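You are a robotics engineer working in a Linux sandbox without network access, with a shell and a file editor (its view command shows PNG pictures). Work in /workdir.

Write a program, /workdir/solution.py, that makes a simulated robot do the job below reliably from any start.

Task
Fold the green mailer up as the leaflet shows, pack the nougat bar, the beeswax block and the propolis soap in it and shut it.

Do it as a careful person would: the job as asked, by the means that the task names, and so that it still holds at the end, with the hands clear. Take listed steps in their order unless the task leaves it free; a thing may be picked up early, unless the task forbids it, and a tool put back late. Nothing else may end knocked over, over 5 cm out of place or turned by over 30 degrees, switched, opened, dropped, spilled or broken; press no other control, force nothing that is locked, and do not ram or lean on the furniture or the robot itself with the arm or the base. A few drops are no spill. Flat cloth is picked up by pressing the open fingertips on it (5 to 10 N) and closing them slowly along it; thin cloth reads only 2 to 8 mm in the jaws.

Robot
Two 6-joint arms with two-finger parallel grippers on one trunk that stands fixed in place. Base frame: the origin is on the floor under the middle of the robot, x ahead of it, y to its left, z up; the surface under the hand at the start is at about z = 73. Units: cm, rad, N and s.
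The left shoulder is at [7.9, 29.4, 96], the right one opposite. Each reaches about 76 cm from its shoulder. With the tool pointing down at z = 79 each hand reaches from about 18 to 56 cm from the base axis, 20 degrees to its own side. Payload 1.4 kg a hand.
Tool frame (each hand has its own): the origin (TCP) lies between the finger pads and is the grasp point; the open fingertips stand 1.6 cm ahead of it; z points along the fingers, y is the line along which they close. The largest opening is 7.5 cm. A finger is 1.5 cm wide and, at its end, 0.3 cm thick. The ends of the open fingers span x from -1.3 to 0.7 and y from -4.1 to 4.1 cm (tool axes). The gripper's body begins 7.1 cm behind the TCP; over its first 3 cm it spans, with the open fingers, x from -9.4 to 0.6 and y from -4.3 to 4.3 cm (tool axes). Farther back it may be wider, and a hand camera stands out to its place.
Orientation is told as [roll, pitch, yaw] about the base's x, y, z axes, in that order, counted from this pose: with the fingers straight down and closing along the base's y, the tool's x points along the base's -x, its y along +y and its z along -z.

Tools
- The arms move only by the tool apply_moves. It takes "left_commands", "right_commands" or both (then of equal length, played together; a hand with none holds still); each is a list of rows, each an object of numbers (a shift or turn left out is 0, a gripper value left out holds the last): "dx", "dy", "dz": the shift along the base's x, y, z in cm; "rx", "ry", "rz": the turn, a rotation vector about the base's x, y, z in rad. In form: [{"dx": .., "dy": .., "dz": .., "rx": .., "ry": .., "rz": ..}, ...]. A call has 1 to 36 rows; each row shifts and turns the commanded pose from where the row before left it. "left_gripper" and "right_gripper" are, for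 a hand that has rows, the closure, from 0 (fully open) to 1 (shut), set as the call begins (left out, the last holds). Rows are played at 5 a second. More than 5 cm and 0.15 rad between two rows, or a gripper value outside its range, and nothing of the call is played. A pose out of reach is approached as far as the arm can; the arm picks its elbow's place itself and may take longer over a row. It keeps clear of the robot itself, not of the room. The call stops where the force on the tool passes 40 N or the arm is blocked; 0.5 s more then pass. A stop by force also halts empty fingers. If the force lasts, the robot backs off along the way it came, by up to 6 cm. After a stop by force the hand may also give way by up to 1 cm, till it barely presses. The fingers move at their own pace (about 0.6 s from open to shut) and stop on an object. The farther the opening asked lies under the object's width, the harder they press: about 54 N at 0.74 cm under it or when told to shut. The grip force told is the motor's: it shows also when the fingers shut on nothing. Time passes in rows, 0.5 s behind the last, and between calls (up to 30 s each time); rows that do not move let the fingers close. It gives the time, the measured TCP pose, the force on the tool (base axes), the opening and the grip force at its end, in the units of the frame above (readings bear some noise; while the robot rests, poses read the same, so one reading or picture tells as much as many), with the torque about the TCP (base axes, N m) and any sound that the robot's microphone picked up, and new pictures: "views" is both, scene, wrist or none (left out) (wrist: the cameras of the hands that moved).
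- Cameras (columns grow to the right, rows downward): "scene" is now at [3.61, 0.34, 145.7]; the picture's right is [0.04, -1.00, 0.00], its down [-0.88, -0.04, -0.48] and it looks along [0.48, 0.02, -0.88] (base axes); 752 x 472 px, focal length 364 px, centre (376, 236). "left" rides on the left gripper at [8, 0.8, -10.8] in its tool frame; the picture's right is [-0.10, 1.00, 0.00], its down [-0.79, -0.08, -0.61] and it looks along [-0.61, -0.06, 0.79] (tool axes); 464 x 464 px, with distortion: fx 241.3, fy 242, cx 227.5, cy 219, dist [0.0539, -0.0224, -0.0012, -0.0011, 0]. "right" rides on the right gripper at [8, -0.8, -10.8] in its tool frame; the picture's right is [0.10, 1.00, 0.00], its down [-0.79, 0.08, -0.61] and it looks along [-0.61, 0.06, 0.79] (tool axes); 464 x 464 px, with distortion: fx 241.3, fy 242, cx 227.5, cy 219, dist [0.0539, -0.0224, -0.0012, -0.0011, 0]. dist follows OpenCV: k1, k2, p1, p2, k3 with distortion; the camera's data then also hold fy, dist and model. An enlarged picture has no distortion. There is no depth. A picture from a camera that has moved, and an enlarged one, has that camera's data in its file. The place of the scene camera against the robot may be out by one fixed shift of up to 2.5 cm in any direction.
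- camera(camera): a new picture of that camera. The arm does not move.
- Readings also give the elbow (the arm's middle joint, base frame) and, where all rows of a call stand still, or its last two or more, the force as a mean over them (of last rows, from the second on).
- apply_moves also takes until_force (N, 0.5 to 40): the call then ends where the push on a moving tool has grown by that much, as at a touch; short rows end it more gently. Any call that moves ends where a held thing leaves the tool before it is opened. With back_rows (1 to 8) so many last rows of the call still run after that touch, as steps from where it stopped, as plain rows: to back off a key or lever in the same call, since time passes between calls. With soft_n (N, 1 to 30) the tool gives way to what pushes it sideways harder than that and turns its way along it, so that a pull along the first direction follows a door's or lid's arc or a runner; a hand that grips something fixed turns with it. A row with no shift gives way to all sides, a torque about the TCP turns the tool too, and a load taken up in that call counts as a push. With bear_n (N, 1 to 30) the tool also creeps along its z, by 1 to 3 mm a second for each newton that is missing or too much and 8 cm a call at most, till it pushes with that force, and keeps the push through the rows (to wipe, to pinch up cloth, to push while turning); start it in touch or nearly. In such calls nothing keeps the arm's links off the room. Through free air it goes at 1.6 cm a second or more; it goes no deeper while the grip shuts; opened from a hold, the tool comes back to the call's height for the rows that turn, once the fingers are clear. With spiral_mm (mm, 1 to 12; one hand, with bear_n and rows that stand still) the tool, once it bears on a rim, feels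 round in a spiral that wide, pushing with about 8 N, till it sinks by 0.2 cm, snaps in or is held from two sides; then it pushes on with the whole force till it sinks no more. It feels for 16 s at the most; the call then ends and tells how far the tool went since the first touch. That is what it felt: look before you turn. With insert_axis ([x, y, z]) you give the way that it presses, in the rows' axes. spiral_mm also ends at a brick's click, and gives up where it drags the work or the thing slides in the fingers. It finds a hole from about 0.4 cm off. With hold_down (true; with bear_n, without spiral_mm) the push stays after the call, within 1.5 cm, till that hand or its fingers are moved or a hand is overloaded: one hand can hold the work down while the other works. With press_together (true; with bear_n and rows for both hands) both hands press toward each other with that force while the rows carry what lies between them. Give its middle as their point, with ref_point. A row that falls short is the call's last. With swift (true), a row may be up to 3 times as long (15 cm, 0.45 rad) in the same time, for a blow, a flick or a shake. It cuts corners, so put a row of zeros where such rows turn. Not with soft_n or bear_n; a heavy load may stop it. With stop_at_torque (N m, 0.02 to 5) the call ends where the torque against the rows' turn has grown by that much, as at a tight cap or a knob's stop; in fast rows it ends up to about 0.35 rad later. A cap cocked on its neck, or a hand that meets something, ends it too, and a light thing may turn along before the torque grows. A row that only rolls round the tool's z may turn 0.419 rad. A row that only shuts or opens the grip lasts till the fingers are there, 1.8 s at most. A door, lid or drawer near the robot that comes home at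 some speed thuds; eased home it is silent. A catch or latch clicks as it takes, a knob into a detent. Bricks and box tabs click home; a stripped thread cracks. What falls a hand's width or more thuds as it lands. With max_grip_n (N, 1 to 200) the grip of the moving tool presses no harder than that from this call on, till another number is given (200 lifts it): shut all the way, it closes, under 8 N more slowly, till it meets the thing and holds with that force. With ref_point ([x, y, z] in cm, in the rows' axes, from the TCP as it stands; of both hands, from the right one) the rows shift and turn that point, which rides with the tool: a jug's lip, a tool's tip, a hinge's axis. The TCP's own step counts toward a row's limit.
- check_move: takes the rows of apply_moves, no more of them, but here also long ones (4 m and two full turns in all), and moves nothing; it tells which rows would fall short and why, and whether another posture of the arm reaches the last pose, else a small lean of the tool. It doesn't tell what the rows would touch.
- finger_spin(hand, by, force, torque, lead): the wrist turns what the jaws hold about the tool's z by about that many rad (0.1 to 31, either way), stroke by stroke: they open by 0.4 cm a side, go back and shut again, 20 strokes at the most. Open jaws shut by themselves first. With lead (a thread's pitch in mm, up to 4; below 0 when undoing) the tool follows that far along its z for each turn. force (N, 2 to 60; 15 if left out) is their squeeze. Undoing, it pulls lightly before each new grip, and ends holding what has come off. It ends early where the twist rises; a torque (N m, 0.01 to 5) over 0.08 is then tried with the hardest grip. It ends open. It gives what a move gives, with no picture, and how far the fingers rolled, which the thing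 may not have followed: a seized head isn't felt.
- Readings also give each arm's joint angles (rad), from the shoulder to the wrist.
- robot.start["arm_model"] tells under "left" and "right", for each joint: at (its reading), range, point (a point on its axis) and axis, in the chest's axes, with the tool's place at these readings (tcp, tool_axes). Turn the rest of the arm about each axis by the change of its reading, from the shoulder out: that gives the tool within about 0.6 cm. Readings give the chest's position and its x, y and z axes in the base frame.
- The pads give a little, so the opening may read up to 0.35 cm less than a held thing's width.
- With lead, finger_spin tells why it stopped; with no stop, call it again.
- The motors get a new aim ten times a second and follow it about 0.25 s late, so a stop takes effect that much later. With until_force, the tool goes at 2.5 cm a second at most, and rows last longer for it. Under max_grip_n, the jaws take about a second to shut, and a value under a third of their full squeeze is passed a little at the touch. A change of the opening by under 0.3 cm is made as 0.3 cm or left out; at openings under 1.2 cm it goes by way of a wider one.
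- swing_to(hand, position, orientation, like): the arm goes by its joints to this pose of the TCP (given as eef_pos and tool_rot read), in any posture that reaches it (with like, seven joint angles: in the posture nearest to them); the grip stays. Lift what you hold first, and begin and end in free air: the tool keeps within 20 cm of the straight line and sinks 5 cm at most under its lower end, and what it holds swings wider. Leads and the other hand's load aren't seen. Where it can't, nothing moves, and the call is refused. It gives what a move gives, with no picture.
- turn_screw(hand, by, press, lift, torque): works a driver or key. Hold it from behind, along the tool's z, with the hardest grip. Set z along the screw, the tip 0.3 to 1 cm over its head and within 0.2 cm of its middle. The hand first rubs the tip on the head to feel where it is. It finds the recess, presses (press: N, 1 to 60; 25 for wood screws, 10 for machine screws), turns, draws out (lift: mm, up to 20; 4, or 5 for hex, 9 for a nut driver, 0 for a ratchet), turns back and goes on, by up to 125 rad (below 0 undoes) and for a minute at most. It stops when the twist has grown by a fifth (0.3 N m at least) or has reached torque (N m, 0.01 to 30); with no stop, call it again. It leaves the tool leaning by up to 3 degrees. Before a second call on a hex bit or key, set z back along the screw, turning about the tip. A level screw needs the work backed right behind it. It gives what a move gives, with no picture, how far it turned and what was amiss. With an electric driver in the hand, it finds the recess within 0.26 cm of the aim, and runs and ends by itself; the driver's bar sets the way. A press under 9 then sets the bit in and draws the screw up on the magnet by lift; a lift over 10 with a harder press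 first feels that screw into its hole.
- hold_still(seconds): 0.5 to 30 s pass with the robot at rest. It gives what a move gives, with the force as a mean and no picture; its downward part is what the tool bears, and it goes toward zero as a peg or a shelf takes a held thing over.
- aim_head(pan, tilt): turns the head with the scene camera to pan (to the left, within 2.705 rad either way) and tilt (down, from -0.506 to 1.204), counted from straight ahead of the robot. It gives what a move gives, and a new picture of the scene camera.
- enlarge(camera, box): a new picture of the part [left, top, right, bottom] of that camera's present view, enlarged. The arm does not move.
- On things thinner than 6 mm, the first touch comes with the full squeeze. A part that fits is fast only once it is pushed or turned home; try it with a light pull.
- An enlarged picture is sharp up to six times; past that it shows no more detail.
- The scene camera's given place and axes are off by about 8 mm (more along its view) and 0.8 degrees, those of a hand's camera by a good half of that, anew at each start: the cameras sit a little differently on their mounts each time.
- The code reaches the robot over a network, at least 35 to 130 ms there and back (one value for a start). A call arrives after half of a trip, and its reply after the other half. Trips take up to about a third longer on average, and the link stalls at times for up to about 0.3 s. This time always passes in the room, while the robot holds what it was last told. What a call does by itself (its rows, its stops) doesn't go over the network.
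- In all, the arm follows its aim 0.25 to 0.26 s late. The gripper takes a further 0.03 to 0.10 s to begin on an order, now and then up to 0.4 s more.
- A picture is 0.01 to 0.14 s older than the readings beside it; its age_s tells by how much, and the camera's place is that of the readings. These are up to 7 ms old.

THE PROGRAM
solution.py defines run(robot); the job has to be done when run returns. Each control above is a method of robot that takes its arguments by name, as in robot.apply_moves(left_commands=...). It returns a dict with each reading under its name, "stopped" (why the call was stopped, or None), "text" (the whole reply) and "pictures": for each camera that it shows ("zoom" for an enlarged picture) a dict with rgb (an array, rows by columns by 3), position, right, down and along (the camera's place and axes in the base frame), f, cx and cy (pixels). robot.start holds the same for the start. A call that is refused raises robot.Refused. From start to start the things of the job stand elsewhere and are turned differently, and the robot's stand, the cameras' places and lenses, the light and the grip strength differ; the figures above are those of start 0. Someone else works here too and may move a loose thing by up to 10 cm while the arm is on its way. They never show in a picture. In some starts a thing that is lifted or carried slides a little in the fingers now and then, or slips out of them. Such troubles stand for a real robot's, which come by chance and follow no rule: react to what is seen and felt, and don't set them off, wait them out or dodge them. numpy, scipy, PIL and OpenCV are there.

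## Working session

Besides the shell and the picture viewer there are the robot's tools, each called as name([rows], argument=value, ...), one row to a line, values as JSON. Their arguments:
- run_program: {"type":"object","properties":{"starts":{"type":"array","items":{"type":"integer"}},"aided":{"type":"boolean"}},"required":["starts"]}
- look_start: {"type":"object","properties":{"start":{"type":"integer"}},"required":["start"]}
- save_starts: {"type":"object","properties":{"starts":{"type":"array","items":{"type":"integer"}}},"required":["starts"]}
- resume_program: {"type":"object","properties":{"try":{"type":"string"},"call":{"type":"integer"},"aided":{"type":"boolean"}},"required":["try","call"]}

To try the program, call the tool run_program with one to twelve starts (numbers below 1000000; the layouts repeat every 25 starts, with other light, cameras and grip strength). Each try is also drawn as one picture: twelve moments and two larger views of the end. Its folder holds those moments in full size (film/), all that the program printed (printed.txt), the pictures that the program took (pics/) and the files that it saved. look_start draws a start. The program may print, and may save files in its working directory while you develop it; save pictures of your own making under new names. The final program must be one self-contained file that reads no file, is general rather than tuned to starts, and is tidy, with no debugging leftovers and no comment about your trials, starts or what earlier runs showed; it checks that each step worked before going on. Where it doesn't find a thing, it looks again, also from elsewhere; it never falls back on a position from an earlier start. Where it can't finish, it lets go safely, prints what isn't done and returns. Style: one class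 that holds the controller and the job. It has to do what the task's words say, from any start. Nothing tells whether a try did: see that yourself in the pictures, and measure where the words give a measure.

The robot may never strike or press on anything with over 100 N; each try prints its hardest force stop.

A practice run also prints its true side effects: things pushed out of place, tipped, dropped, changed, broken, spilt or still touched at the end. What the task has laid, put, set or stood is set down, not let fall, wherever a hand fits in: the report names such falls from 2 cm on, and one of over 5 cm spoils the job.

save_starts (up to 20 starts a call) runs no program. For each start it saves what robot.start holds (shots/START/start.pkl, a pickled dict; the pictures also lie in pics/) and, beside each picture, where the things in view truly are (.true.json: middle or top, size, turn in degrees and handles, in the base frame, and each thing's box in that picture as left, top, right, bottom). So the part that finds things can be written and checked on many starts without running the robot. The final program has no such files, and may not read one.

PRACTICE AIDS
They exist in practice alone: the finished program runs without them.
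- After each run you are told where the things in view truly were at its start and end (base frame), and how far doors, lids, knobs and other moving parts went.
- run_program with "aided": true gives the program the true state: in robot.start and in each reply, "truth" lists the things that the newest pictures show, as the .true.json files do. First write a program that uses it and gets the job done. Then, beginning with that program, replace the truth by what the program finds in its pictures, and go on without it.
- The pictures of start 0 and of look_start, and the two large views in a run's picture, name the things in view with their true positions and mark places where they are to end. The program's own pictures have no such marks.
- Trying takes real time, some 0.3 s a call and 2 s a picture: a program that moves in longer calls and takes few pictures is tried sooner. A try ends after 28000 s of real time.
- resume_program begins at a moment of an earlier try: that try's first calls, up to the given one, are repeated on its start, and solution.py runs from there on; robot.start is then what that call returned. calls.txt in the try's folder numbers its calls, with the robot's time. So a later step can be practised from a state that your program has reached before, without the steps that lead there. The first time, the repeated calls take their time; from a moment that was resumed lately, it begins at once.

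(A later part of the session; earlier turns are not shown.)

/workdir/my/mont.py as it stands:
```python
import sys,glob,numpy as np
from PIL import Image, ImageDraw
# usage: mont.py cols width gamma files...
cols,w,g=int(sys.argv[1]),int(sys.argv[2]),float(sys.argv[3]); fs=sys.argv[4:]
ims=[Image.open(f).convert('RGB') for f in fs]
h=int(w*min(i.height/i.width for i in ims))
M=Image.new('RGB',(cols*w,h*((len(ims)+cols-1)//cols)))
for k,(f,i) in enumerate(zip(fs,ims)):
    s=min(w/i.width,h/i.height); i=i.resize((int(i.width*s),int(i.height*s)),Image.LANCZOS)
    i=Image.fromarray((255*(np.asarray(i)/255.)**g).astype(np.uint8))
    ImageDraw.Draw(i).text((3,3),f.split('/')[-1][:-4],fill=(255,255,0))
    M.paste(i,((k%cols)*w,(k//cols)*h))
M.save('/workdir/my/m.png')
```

```bash
cd /workdir; cat my/steps.py; echo ------; cat my/e.py; echo -----; cat my/am.py | cut -c1-300; cat my/last.sh; cat my/b.sh
```

```text
def drag(b,pts,goal,lean=20,dv=-15,N=5):
    def at(z,f=0): return dict(left=b.T(-1,*pts[0],z,lean,dv,-90,0,(0,0,-f)),right=b.T(1,*pts[1],z,lean,dv,-90,0,(0,0,-f)))
    b.go(**at(5),left_gripper=1,right_gripper=1); b.go(**at(1)); b.go(**at(.1,N),v=.6,tag='press')
    a=np.r_[b.o[:2],b.yaw]; g=np.r_[goal[:2],goal[2]*D]; L=[];R=[]
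    for t in np.linspace(0,1,9)[1:]:
        x=a+(g-a)*t; b.o[:2]=x[:2]; b.yaw=x[2]; b.M=Rz(x[2]); k=at(.1,N); L.append(k['left']); R.append(k['right'])
    b.go(left=L,right=R,v=1.2,tag='drag'); b.go(**at(0.7),v=0.1); b.go(**at(4),tag='rel')
def catch(b,sg,u,v,o,over=2.3,pz=-0.1,sl=2):
    h=HAND[sg]
    def p(d,z,s=0): return (u+d,v+s,z,*o)
    b.mv(sg,[p(0.5,3.0,sl),p(0.5,1.0,sl)],**{h+'_gripper':1-2*abs(o[3])/7.5}); b.mv(sg,[p(0.5,pz,sl)],v=1)
    b.mv(sg,[p(-0.9,pz,-sl*.3),p(-0.9,pz,sl*.2),p(-over,pz)],v=0.6); b.st('edge',sg,o[3])
def wallp(a,r,v,du,k=0,u0=4.65):
    f=k*(0.47*a+5)*D/r; g=min(a,140)
    return (u0+r*cs(a)+.15*sn(a),v,0.08+r*sn(a)-.15*cs(a),du,0,-90,0,(-f*sn(g),0,f*cs(g)))
def carry(b,sg,p,goal,lift=0.3):
    h=HAND[sg]; q=lambda dz:(p[0],p[1],p[2]+dz,*p[3:]); hi=(p[0]+5*np.tan(p[3]*D),p[1]+5*np.tan(p[4]*D),p[2]+5,*p[3:])
    b.mv(sg,[(hi[0],hi[1],10,*p[3:]),hi,p],**{h+'_gripper':0.6}); b.grip(sg,0,4,max_grip_n=30); b.st('grip',sg)
    a=np.r_[b.o[:2],b.yaw]; g=np.r_[goal[:2],goal[2]*D]; L=[]
    for t in np.linspace(0,1,9)[1:]:
        x=a+(g-a)*t; b.o[:2]=x[:2]; b.yaw=x[2]; b.M=Rz(x[2]); L.append(b.T(sg,*q(lift)))
    b.go(**{h:L+[b.T(sg,*p)]}); b.grip(sg,2.5,max_grip_n=200); b.mv(sg,[hi,(hi[0],hi[1],10,*p[3:])]); b.st('turned',sg)
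def earp(e,f,s,h=1.8,W=72,du=50,cam=0,gap=0.35):
    "e=-1 front, +1 back"
    n=s*sn(f)-gap*cs(f)
    return (8+s*cs(f)+gap*sn(f),e*(4.65+h*cs(W)-n*sn(W)),0.08+h*sn(W)+n*cs(W),du,0,cam)
def jaw(b,sg,v,outer,inner,dv=-25,**kw):
    "outer and inner finger pads at the given (u,z)"
    d=np.subtract(inner,outer); w=np.hypot(*d); du=np.degrees(np.arctan2(d[1],-d[0]))
    b.mv(sg,[(outer[0],v,outer[1],du,dv,-90,-w/2)],**{HAND[sg]+'_gripper':1-w/7.5},**kw)
def fw(W,r=1.6,u=3.6,du=32): return (u+(r-1.6)*np.tan(du*D),-4.65-r*cs(W),0.08+r*sn(W),du,W-90,0)
def rolled(b,sg,pose,rho):
    P,R,F=pose; c=b.W(sg*8.32,0,0); Q=ex(b.M@[0,sg*rho*D,0]); return c+Q@(P-c),Q@R,F
def takewall(b,sg,W):
    b.mv(sg,[fw(W,10),fw(W,6),fw(W)],**{HAND[sg]+'_gripper':0.6}); b.grip(sg,0,4); b.st('grip',sg)
def ears(b,A):
    for e,W in ((-1,74),(1,66)):
        b.mv(A,[(16,e*7,8,50,0,0),(14,e*7,2,50,0,0),earp(e,-15,3.1,W=W)],**{HAND[A]+'_gripper':1})
        b.mv(A,[earp(e,f,3.1,W=W) for f in (30,60,90,115,135,150)],v=1.3); b.st('ear',A)
        b.mv(A,[earp(e,f,s,W=W) for f,s in ((120,3.1),(85,3.3),(55,4))]+[(14,e*2,5,50,0,0)],v=1.5); b.st('rel',A)
def raise_(b,A,v=-1.8):
    hb=HAND[-A]
    b.go(**{hb:rolled(b,-A,b.T(-A,*fw(75)),8)})
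    b.mv(A,[(21,v,4,60),(20,v,1.5,60),(16.0,v,1.5,60)],**{HAND[A]+'_gripper':1})
    b.go(**{hb:b.T(-A,*fw(75)),HAND[A]:b.T(A,15,v,3.6,60)},n=3)
    b.mv(A,[(12,v,6.4,60),(8.3,v,7.5,50)],v=1.5); b.st('up',A)
    b.mv(A,[(13,v,6.4,60),(18,v,4.5,60),(20,v,6,55),(19,v,11,40)]); b.st('raised',A)
def roll(b,A,v=-1.0,dv=-15,N=20):
    b.mv(A,[(20,v,10,45),(20,v,5,60),(15.5,v,4,60),(12,v,6.4,60),(8.5,v,7.5,50)],**{HAND[A]+'_gripper':1}); b.st('up',A)
    jaw(b,A,v,(11.5,3.6),(7.5,8),dv=0,n=3)
    for o,i,d in (((8.7,2.4),(5,6.8),0),((8.6,2.2),(4.7,4.9),dv/2),((8.6,1.9),(5.1,2.9),dv),((8.6,1.1),(4.9,1.3),dv),((8.55,0.8),(5.6,0.8),dv)): jaw(b,A,v,o,i,dv=d,n=4)
    b.mv(A,[(7.97,v,1.0,0,dv,-90,0)],n=5,max_grip_n=N,**{HAND[A]+'_gripper':1}); b.st('pinch',A)
def be(W,s=3.0,h=1.6,F=0): return (8,4.65+h*cs(W)-s*sn(W),.15+h*sn(W)+s*cs(W),0,-25+90-W,-90,0,(0,0,-F))
def G(sg,w): return {HAND[sg]+'_gripper':1-w/7.5}
def ep(e,W,dv,s=3.0,h=1.6,F=0): return (8,e*(4.65+h*cs(W)-s*sn(W)),.15+h*sn(W)+s*cs(W),0,dv,-90,0,(0,0,-F))
def right_(b,A,e,W0):
    "grip the ear (e=+1 back, -1 front) and push it down"
    dv=lambda W:-21+e*(90-W)*1
    p=ep(e,W0,dv(W0)); b.mv(A,[(8.8,p[1]+4*np.tan(p[4]*D),7,3,p[4],-90),(8.5,*p[1:])],**G(A,4)); b.mv(A,[p],n=4,max_grip_n=200,**G(A,0)); b.st('ear',A)
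    b.mv(A,[ep(e,W,dv(W),F=F) for W,F in ((78,6),(90,10),(95,12))],n=3); b.cam('scene'); b.st('down',A)
def leave(b,A,w=3,far=True):
    h=HAND[A]; t=b.tip(h); b.mv(A,[(8,t[1],t[2],0,-23,-90)],n=2); b.grip(A,w,max_grip_n=200); b.mv(A,[(8.5,t[1]-.42*(7-t[2]),7,4,-23,-90)]+[(14,-1,11,25,-10,-90)]*far)
def twoear(b,A,dv=-45):
    "hand -A holds the front wall and then the ears; A rights the walls"
    b.mv(A,[(12,1,10,10,0,-90)]); right_(b,A,1,62); b.frame()
    b.grip(-A,3); b.mv(-A,[fw(75,9),(13,-2,10,15,-30,-60),(9,.6,7,0,dv,-90),(9,1.6,4,0,dv,-90),(8.8,1.6,.8,0,dv,-90)],**G(-A,5)); b.st('round',-A)
    b.mv(-A,[(8,1.6,.7,0,dv,-90)],n=4,**G(-A,.7)); b.mv(-A,[(8,.5,.7,0,-35,-90)],n=3); b.grip(-A,0,3); b.grip(-A,0,2,max_grip_n=4); b.st('light',-A); P_(b.r[HAND[-A]+'_width'],b.r[HAND[-A]+'_grasp_force'])
    leave(b,A,4,False); b.cam('scene'); b.st('rel',A); b.frame(); right_(b,A,-1,71)
    b.grip(-A,0,3,max_grip_n=200); leave(b,A); b.cam('scene'); b.st('free',A)
def leave2(b,A,dv=-35):
    t=b.tip(HAND[A]); b.grip(A,4,max_grip_n=200); b.mv(A,[(8.5,t[1]-1,7,0,dv,-90),(14,-1,11,25,-10,-90)])
def roll2(b,A,v=0,dv=-22,N=15):
    b.mv(A,[(21,v,10,45),(20.5,v,2.5,60),(15.5,v,2.2,60),(12,v,6.4,60),(8.5,v,7.5,50)],**G(A,0))
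    for o,i,d in (((11.5,3.6),(7.5,8),0),((8.7,2.4),(5,6.8),0),((8.6,2.2),(4.7,4.9),dv/2),((8.6,1.9),(5.1,2.9),dv),((8.6,1.3),(4.9,1.5),dv),((8.55,1.2),(5.6,1.2),dv)): jaw(b,A,v,o,i,dv=d,n=4)
    o=(0,dv,-90,0)
    b.mv(A,[(7.95,v,1.7,*o)],n=4,max_grip_n=200,**G(A,0)); b.st('pinch',A); b.grip(A,0,2,max_grip_n=N); P_(b.r[HAND[A]+'_width'],b.r[HAND[A]+'_grasp_force'])
    for z in (1.0,.5,0):
        r=b.mv(A,[(7.9,v,z,*o)],n=3); b.st(z,A)
    b.mv(A,[(7.9,v,b.tip(HAND[A])[2],*o)],n=2)
class Sub:
    def __init__(s,b,lam,gam=None): s.b=b; s.a=lam,gam
    def __enter__(s):
        b=s.b; s.old=b.o,b.M; lam,gam=s.a; b.o=b.W(0,4.65,4.94); b.M=b.M@ex([lam*D,0,0])
        if gam is not None: b.o=b.W(0,0,8.97); b.M=b.M@ex([gam*D,0,0])
    def __exit__(s,*a): s.b.o,s.b.M=s.old
def TS(b,lam,sg,*p,gam=None):
    with Sub(b,lam,gam): return b.T(sg,*p)
def pick(b,sg,name,lean=15):
    h=HAND[sg]; t=b.tr[name]; old=b.o,b.M; y=-90+sg*(((t['yaw']+90)*sg+140)%180-140)
    b.o=np.r_[t['centre'][:2],73.]; b.M=Rz(y*D); o=(lean,0,0); w=t['size'][1]
    b.mv(sg,[(2.5,0,9,*o),(.5,0,3,*o)],**G(sg,w+2.5)); b.mv(sg,[(-.2,0,.55,*o)],v=1); b.grip(sg,0,7,max_grip_n=4); P_(name,b.r[h+'_width'],b.r[h+'_grasp_force'],r_(b.tip(h)))
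    b.mv(sg,[(0,0,7.5,*o)]); b.o,b.M=old; return w
def put(b,sg,u,v,w,lean=15):
    o=(lean,0,0); b.mv(sg,[(u+13,v-1,7.5,*o),(u,v,7,*o),(u-.2,v,2,*o)]); b.mv(sg,[(u-.2,v,.85,*o)],v=.6); b.st('put',sg); b.grip(sg,w+.5,3,max_grip_n=200)
def pack(b):
    o=(15,0,0); away=[(1,-1,8,*o),(18,-3,12,25,0,0)]
    w=pick(b,-1,'nougat bar'); put(b,-1,0,1,w); b.mv(-1,[(.5,1,3.2,*o)]); b.mv(-1,[(.5,-2,3.2,*o)],**G(-1,1)); b.mv(-1,[(0,-2,.9,*o)]); b.mv(-1,[(0,-.7,.9,*o)],n=4,**G(-1,4.4)); b.grip(-1,3); b.mv(-1,away); b.cam('scene'); b.frame(); P_(r_(b.M.T@(b.tr['nougat bar']['centre']-b.o)))
    for sg,n in ((-1,'beeswax block'),(1,'propolis soap')):
        w=pick(b,sg,n); put(b,sg,3.2,-1,w); b.mv(sg,[(4.5,-1,7,*o),away[1]]); b.cam('scene'); b.frame(); P_(r_(b.M.T@(b.tr[n]['centre']-b.o)),b.tr[n]['tilt'],b.ang())
def wingp(f,s=3.0,a=5.6,du=55,gap=.35,k=0):
    F=k*(0.47*f+5)*D/s
    return (7.21+s*cs(f)+gap*sn(f),-s*sn(f)+gap*cs(f),a,du,0,0,0,(-F*sn(f),-F*cs(f),0))
def flapp(g,r=3.1,u=1,du=48,dv=0,gap=.4,k=0):
    F=k*(0.47*g+5)*D/r; p=np.array([-r*sn(g)+gap*cs(g),8.97+r*cs(g)+gap*sn(g)])
    return (u,*p,du,dv,0,0,(0,-F*cs(min(g,115)),-F*sn(min(g,115))))
def crease(b,lam=-10):
    with Sub(b,lam):
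        b.mv(-1,[(17,0,8,60,0,0),(13,0,6.3,68,0,0),(5.4,0,4,68,0,0)],**G(-1,4)); b.grip(-1,0,4,max_grip_n=200); b.st('lid',-1)
        b.mv(1,[(16,0,9,55,0,0),(14,2.5,6.5,55,0,0),wingp(-25)],**G(1,0))
        b.mv(1,[wingp(f,k=10) for f in (30,60,90,120)],v=1.5); b.st('wing',1); b.mv(1,[wingp(80),wingp(40,3.5),(14,-2,8,55,0,0),(12,1,13,55,-10,0),(7.5,2.2,13,55,-10,0),flapp(-25)]); b.st('rel',1)
        for g in ((30,60,90),(115,135),(150,)): b.mv(1,[flapp(x,k=18) for x in g],v=1.5); b.st('flap',1)
        b.mv(1,[flapp(110),flapp(70),flapp(40,4.5),(5,-7,15,45,0,0)]); b.st('rel',1); b.zoom(0,0,4,14)
    with Sub(b,lam,68):
        b.mv(1,[(6,0,8,35,0,0),(2,0,1.6,35,0,0)],**G(1,4)); b.grip(1,0,4); b.st('flappinch',1)
    with Sub(b,lam):
        b.grip(-1,3); b.mv(-1,[(14,0,7,68,0,0)]); b.mv(-1,[(14,2.5,6.5,55,0,0),wingp(-25,a=6.3)],**G(-1,0))
        b.mv(-1,[wingp(f,a=6.3,k=10) for f in (30,60,90,120)],v=1.5); b.st('wing',-1); b.mv(-1,[wingp(80,a=6.3),wingp(40,3.5,a=6.3),(13,-2,8,55,0,0)]); b.st('rel',-1)
    with Sub(b,lam,68):
        b.grip(1,3); b.mv(1,[(6,0,8,35,0,0)])
    with Sub(b,lam): b.mv(1,[(14,-4,12,55,0,0),(13,-2,8,55,0,0)],**G(1,0))
    b.cam('scene'); b.st('creased',1); b.zoom(0,3,7,14)
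def about(pose,c,axis,a):
    Q=ex(np.asarray(axis)*a*D); return (c+Q@(pose[0]-c),Q@pose[1],*pose[2:])
def WP(b,sg,lam,phi,back=0,th=45,w=1.7,a=4.6):
    with Sub(b,lam): return about(b.T(sg,7.21+w+back*sn(th),0,a+back*cs(th),th,0,0),b.W(sg*7.21,0,0),b.M[:,2],-sg*phi)
def FP(b,sg,lam,gam,back=0,th=45,u=3.5,r=1.8):
    return TS(b,lam,sg,u+back*sn(th),0,r+back*cs(th),th,0,0,gam=gam)
def crease2(b,lam=-17,l2=-8,l3=-35):
    Hd=lambda sg,l,f,k=0:WP(b,sg,l,f,k,70,1.5,5.2); Wg=lambda sg,l,f,k=0:WP(b,sg,l,f,0,38,2.0+k,5.0)
    b.go(left=[Hd(-1,lam,0,k) for k in (8,4,0)],right=[Wg(1,lam,0,k) for k in (8,4,0)],**G(1,4),**G(-1,4))
    b.go(left=Hd(-1,lam,0),right=Wg(1,lam,0),n=4,max_grip_n=200,**G(1,0),**G(-1,0))
    b.go(left=Hd(-1,l2,0),right=[Wg(1,l2,f) for f in (0,30,60,90,120,143)]); b.st('wing',1)
    b.go(right=[Wg(1,l2,f) for f in (120,95,68)]); b.grip(1,2); b.go(right=Hd(1,l2,68)); b.grip(1,0); b.go(right=Hd(1,l2,55)); b.st('held',1)
    b.grip(-1,2); b.go(left=Wg(-1,l2,0)); b.grip(-1,0)
    b.go(left=[Wg(-1,l2,f) for f in (30,60,90,120,143)]); b.st('wing',-1)
    b.go(left=[Wg(-1,l2,f) for f in (120,95,68)]); b.grip(-1,2.5)
    b.go(left=[Wg(-1,l2,68,5),Wg(-1,l2,30,7),FP(b,-1,l2,0,0,50,14),FP(b,-1,l2,0,0,50,9)]); b.go(left=FP(b,-1,l2,0,0,50),**G(-1,4)); b.grip(-1,0,4); b.st('flap',-1)
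    K=[(-15,20),(-25,50),(-32,80),(l3,103)]
    b.go(right=[Hd(1,l,55) for l,g in K],left=[FP(b,-1,l,g,0,50) for l,g in K]); b.st('flap',-1); b.zoom(0,3,7,14)
    K=[(-25,80),(-10,55),(0,52)]
    b.go(right=[Hd(1,l,f) for (l,g),f in zip(K,(55,60,68))],left=[FP(b,-1,l,g,0,50) for l,g in K]); b.st('back',-1)
    b.go(right=Hd(1,0,68),left=FP(b,-1,0,52,0,50),n=3,**G(1,2.5),**G(-1,2.5))
    b.go(right=Hd(1,0,68,6),left=FP(b,-1,0,52,7,50)); b.go(left=b.T(-1,16,-2,12,25,-10,-90),right=b.T(1,16,-2,12,25,-10,-90),**G(1,0),**G(-1,0))
    b.cam('scene'); b.st('creased',1); b.zoom(0,3,7,14)
def chk(b,**paths):
    K=max(map(len,paths.values())); rows={}
    for h,p in paths.items():
        cur=b.raw[h]; q=b.q(h); rows[h+'_commands']=[]
        for k in range(K):
            P,R=p[min(k,len(p)-1)][:2]; q=ik(h,P-b.sh[h],R,q); P,R,_=fk(h,q-b.dq[h])
            rows[h+'_commands'].append(dict(zip(('dx','dy','dz','rx','ry','rz'),map(float,np.r_[P-cur[0],rv(R@cur[1].T)])))); cur=P,R
    return b.rb.check_move(**rows)
def pad(b,sg,lam,r,u,off=0,gam=55,w=5.6):
    d=lambda x:np.array([-sn(x),cs(x)]); n=lambda x:np.array([cs(x),sn(x)])
    p=np.array([4.65,4.94])+8.97*d(lam)+r*d(lam+gam)+(.4+off)*n(lam+gam)
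    return about(b.T(sg,u-w*cs(50),*p,50,0,-90,w/2),b.W(0,*p),b.M[:,0],.65*lam)
def paddles(b,lam=-12,end=58):
    both=lambda L:dict(left=[pad(b,-1,*p) for p in L],right=[pad(b,1,*p) for p in L])
    b.go(**both([(lam,3,16,1.2),(lam,3,10.5,1.2)]),**G(1,5.6),**G(-1,5.6)); b.go(**both([(lam,3,8,1),(lam,3,6.6,.5)]),v=.7); b.cam('scene'); b.st('squeeze',1); b.zoom(0,0,5,14)
    for P in (((-3,3,6.6),(6,2.9,6.6)),((18,2.5,6.6),(30,2.1,6.6)),((44,1.9,6.7),(end,1.7,7.2))): b.go(**both(P),v=.7); b.cam('scene'); b.st(P[-1][0],1)
    b.go(right=[pad(b,1,end,1.4,8,1),pad(b,1,end,1.4,14,2),b.T(1,12,-2,14,35,-5,-50)],v=1.5); b.cam('scene'); b.st('free',-1)
def flapq(b,sg,lam,gam,r=3.5,Ml=15,up=0,w=6,dv=-18,k=1):
    d=lambda x:np.array([-sn(x),cs(x)]); n=lambda x:np.array([cs(x),sn(x)]); ps=lam+gam
    p=np.array([4.65,4.94])+8.97*d(lam)+r*d(ps)+.3*n(ps)
    Fn=24*D*min(gam-50,.47*gam+5)/r; F=k*(-Fn*n(ps)+d(ps)*(Ml-Fn*(r+8.97*cs(gam)))/(8.97*sn(gam)))
    return {HAND[sg]:b.T(sg,1.5,p[0],p[1]+up,22,dv,0,w/2,(0,*F)),HAND[-sg]:b.T(-sg,-.5,4.8+.45,4,55,5,-90,0,(0,-.85*F[0],0))}
def tuck(b,sg=1):
    h,o=HAND[sg],HAND[-sg]
    def st(t): b.cam('scene'); b.st(t,sg,3)
    b.go(**{h:[b.T(sg,10,-3,14,28,-10,-10),flapq(b,sg,49,68,up=3.5,k=0)[h]]},**G(sg,6)); b.go(**{h:flapq(b,sg,49,68)[h]},v=1); st('on')
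    b.go(**{o:[pad(b,-sg,58,1.7,8,1),pad(b,-sg,58,1.7,14,2),b.T(-sg,13,7,8,55,0,-90)]}); b.mv(-sg,[(9,7.5,5,55,5,-90),(-.5,6.5,4,55,5,-90)],**G(-sg,0)); b.go(**flapq(b,sg,49,68),v=1); st('back')
    for p in ((50,85),(51,100),(53,116),(60,116,3.4,24),(68,114,3.2,27)): b.go(**flapq(b,sg,*p),v=.5); st(p[:2])
    b.go(**flapq(b,sg,68,106,3.0,20,k=.3),v=.7); st('ease'); b.go(**{h:b.T(sg,1.5,-5.6,5.8,22,-18,0,3),o:b.T(-sg,-.5,6.3,4,55,5,-90)},v=.7); st('off')
    b.go(**{h:[b.T(sg,2,-6.5,10,22,-18,0,3)],o:b.T(-sg,14,7,8,55,0,-90)}); st('rel'); b.mv(sg,[(15,-2,14,45,-10,-30)]); b.zoom(0,0,5,14)
def press(b,sg=1):
    o=(20,-10,-30); b.mv(sg,[(2,-3,12,*o),(0,-3,8,*o)],**G(sg,0))
    for z in (6,5.3,4.9,4.6): b.mv(sg,[(0,-3.2,z,*o)],v=.7); b.cam('scene'); b.st(z,sg)
    b.mv(sg,[(0,-3,8,*o),(15,-2,12,45,-10,-90)]); b.rb.hold_still(seconds=3); b.cam('scene'); b.st('end',sg); b.zoom(0,0,5,14)
------
def run(robot):
    b=B(robot); b.frame(0); paddles(b); b.frame()
    if b.tr['lid']['now']>35: tuck(b)
    if b.tr['tuck flap']['now']>90: b.frame(); press(b)
-----
AM={'left': {'at': [0.28397, 0.23562, 0.0, 1.5591, 1.34652, 1.57324, 0.28205], 'point': [[6.0, 30.0, -4.09], [7.92, 29.44, 0.0], [7.92, 29.44, 0.0], [13.83, 27.71, 25.67], [38.04, 20.64, 26.08], [41.84, 19.54, 18.69], [38.05, 20.65, 15.15]], 'axis': [[0.0, 0.0, -1.0], [0.2802, 0.9599, 0.0], [0.0, 0.
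DQ={'right':[-.31,.07,-1.18,1.51,-.04,-2.72,-.17,0,-.3],'left':[-.08,-.34,.1,-4.98,-2.6,2.2,-1.79,1.17,.07]}
d=$(ls -d /workdir/runs/* | tail -1); echo $d; sed -E "s/ (Lbe|Lfe|Rbe|Rfe|Lo|Ro|Li|Ri|Lt|Rt|B|F)=(8[0-9]|9[0-9])\??//g" $d/log.txt | cut -c1-230 | head -70; tail -1 $d/calls.txt | cut -c1-100
python /workdir/my/mont.py ${1:-2} ${2:-600} 0.7 $(ls $d/pics/*zoom.png | tail -${3:-6})
cd /workdir; cat my/am.py my/lib2.py my/steps.py my/e.py > solution.py; python -m py_compile solution.py
```

```bash
cd /workdir; cat runs/076_start15/log.txt | cut -c1-260
```

```text
squeeze [5.35,4.91,14.16] e [0.5,0.1,-0.2] F [4,3,0] oth [5.3,4.9,14.0] [3,-3,0] | M[0.0,0.0,0.1] 0 t0 B=91 Li=92 Lw=92 Lo=89 Lt=88 L=-12 Ri=98 Rw=90 Ro=90 Rt=81 T=50
6 [5.25,1.77,13.14] e [0.4,0.3,-0.3] F [4,4,-1] oth [5.2,1.7,13.2] [3,5,-1] | M[-0.0,-0.1,0.1] 0 t0 B=91 Li=92 Lw=100 Lo=89 Lt=88 L=8 Ri=98 Rw=93 Ro=90 Rt=81 T=50
30 [5.01,-0.93,11.13] e [0.2,0.2,-0.1] F [2,3,1] oth [5.1,-1.1,11.1] [1,3,-1] | M[-0.0,-0.1,0.1] 0 t0 B=91? F=89 Li=92 Lw=106 Lo=89 Lt=88 L=28 Ri=98 Rw=104 Ro=90 Rt=81 T=60
58 [5.42,-3.35,7.89] e [0.0,0.0,0.2] F [-1,1,0] oth [5.3,-3.3,8.0] [2,1,2] | M[-0.0,-0.1,0.1] 0 t0 B=91? F=89 Li=92 Lw=97 Lo=89 Lt=88 L=50 Ri=98 Rw=89 Ro=90 Rt=81 T=65
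free [5.28,-3.28,8.01] e [-0.1,0.1,0.3] F [-1,0,3] oth [12.0,-2.0,14.0] [1,-4,-1] | M[-0.0,-0.1,0.1] 0 t0 B=92 F=89 Li=92 Lw=96 Lo=89 Lt=88 L=50 Rw=87 Ro=90 Rt=81 T=65
on [1.68,-5.25,9.62] e [0.2,0.1,0.1] F [0,0,2] oth [5.3,-3.2,8.0] [1,0,3] | M[0.1,0.1,0.1] 0 t0 B=92? F=90 Li=92 Lw=95 Lo=89 Lt=88 L=50 Ri=98 Rw=87 Ro=90 Rt=81 T=65
back [1.67,-5.27,9.54] e [0.2,0.1,0.0] F [0,1,2] oth [-0.4,5.2,3.9] [-1,4,-2] | M[0.1,-0.0,0.1] 0 t0 B=92 F=90 Li=92 Lw=87 Lo=89 Lt=88 L=49 Ri=98 Rw=87 Rt=81 T=66
(50,85) [1.79,-4.53,8.51] e [0.3,0.3,0.1] F [1,-2,4] oth [-0.5,5.1,3.9] [-1,0,1] | M[0.1,-0.0,0.1] 0 t0 B=92 F=90 Li=92 Lw=87 Lo=89 Lt=88 L=50 Ri=98 Rw=87 Rt=81 T=86
(51,100) [1.84,-3.7,7.78] e [0.3,0.5,0.2] F [4,-6,3] oth [-0.6,5.0,3.9] [1,3,0] | M[0.1,-0.0,0.1] 0 t0 B=92 F=90 Li=92 Lw=87 Lo=89 Lt=88 L=51 Ri=98 Rw=87 Rt=81 T=105
(53,116) [1.84,-2.53,7.2] e [0.3,0.9,0.3] F [1,-6,3] oth [-0.6,4.8,3.9] [-1,6,-2] | M[-0.0,-0.2,0.1] 1 t0 B=92 F=90 Li=92 Lw=87 Lt=88 L=47 Ri=98 Rw=87 Ro=90 Rt=81 T=128
(60,116) [1.51,-1.51,6.59] e [0.0,1.9,0.7] F [0,1,2] oth [-0.5,4.0,4.0] [0,1,-2] | M[-0.1,-1.1,0.1] 1 t0 B=91 F=90 Li=92 Lw=70 Lt=88 L=22 Ri=98 Rw=74 Ro=90 Rt=81 T=73
(68,114) [1.39,-1.13,5.99] e [-0.1,2.4,1.1] F [0,-1,1] oth [-0.5,3.5,4.1] [0,0,0] | M[-0.0,-1.6,0.1] 1 t0 B=91 F=90 Li=92 Lw=70 Lt=88 L=22 Ri=98 Rw=74 Ro=90 Rt=81 T=65
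ease [1.47,-3.33,5.59] e [-0.0,0.8,0.3] F [-2,2,0] oth [-0.4,4.5,4.0] [0,0,0] | M[-0.0,-1.6,0.1] 1 t0 B=91 F=90 Li=92 Lw=70 Lt=88 L=22 Ri=98 Rw=74 Ro=89 Rt=81 T=65
off [1.45,-5.15,5.8] e [-0.1,0.4,0.0] F [-1,2,-2] oth [-0.4,6.2,4.0] [1,-3,1] | M[-0.1,-2.9,0.1] -1 t0 B=91 F=90 Li=92 Lw=70 Lt=88 L=23 Ri=98 Rw=74 Ro=89 Rt=81 T=65
rel [2.04,-6.46,9.92] e [0.0,0.0,-0.1] F [0,0,-1] oth [14.2,7.1,7.8] [0,2,-2] | M[-0.1,-3.0,0.1] -1 t0 B=91 F=90 Lw=70 Lo=89 Lt=88 L=23 Ri=98 Rw=74 Ro=89 Rt=81 T=65
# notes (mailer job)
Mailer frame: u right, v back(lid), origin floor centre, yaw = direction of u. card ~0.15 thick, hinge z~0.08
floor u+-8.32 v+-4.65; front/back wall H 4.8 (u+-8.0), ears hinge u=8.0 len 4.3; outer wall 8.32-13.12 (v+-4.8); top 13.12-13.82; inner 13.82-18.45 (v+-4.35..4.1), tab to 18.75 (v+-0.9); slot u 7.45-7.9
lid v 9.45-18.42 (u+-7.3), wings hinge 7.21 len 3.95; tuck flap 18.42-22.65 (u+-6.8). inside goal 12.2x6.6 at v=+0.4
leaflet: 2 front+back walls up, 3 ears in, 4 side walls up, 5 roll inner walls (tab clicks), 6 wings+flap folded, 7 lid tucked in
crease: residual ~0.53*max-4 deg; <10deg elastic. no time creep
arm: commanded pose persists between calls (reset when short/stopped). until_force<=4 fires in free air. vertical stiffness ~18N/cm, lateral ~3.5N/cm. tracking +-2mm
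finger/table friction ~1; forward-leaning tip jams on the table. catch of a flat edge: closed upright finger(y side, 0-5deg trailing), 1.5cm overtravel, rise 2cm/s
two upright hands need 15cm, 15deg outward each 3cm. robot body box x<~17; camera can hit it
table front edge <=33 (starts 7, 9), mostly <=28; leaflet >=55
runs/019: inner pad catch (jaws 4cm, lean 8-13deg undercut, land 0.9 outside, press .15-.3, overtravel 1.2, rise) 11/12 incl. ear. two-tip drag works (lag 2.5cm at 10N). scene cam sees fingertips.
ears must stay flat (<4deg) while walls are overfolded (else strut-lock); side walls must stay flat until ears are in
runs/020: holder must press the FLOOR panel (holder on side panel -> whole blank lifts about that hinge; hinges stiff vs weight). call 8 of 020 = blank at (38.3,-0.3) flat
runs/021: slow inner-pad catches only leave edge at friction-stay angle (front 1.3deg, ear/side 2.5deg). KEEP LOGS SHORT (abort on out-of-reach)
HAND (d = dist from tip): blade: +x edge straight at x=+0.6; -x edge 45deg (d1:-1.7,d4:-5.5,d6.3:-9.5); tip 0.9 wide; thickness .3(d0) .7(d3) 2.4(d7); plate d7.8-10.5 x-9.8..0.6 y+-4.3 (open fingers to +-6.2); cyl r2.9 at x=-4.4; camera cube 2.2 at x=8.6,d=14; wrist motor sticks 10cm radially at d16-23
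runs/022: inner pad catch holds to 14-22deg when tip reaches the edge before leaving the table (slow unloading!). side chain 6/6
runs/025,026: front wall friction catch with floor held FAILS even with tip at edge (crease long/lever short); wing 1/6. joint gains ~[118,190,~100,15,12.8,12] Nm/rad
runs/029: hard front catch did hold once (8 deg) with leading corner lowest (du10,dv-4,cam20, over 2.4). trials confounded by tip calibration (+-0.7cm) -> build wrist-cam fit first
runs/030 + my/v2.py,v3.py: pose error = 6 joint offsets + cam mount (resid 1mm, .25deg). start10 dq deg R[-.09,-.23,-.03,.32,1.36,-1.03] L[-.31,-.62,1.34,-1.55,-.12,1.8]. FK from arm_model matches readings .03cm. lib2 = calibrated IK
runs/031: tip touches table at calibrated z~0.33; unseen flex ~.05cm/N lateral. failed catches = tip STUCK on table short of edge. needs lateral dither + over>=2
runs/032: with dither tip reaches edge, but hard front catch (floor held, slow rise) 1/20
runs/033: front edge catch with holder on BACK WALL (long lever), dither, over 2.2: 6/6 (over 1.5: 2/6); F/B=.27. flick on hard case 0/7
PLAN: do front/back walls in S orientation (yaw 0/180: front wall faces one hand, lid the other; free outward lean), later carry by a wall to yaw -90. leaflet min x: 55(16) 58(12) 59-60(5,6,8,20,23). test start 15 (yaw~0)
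runs/034,035: start15 LEFT arm is really ~6.5deg off (not due to joint limit) -> wrist fit needs coarse +-60px search. far+high+upright hits joint 4 end
```

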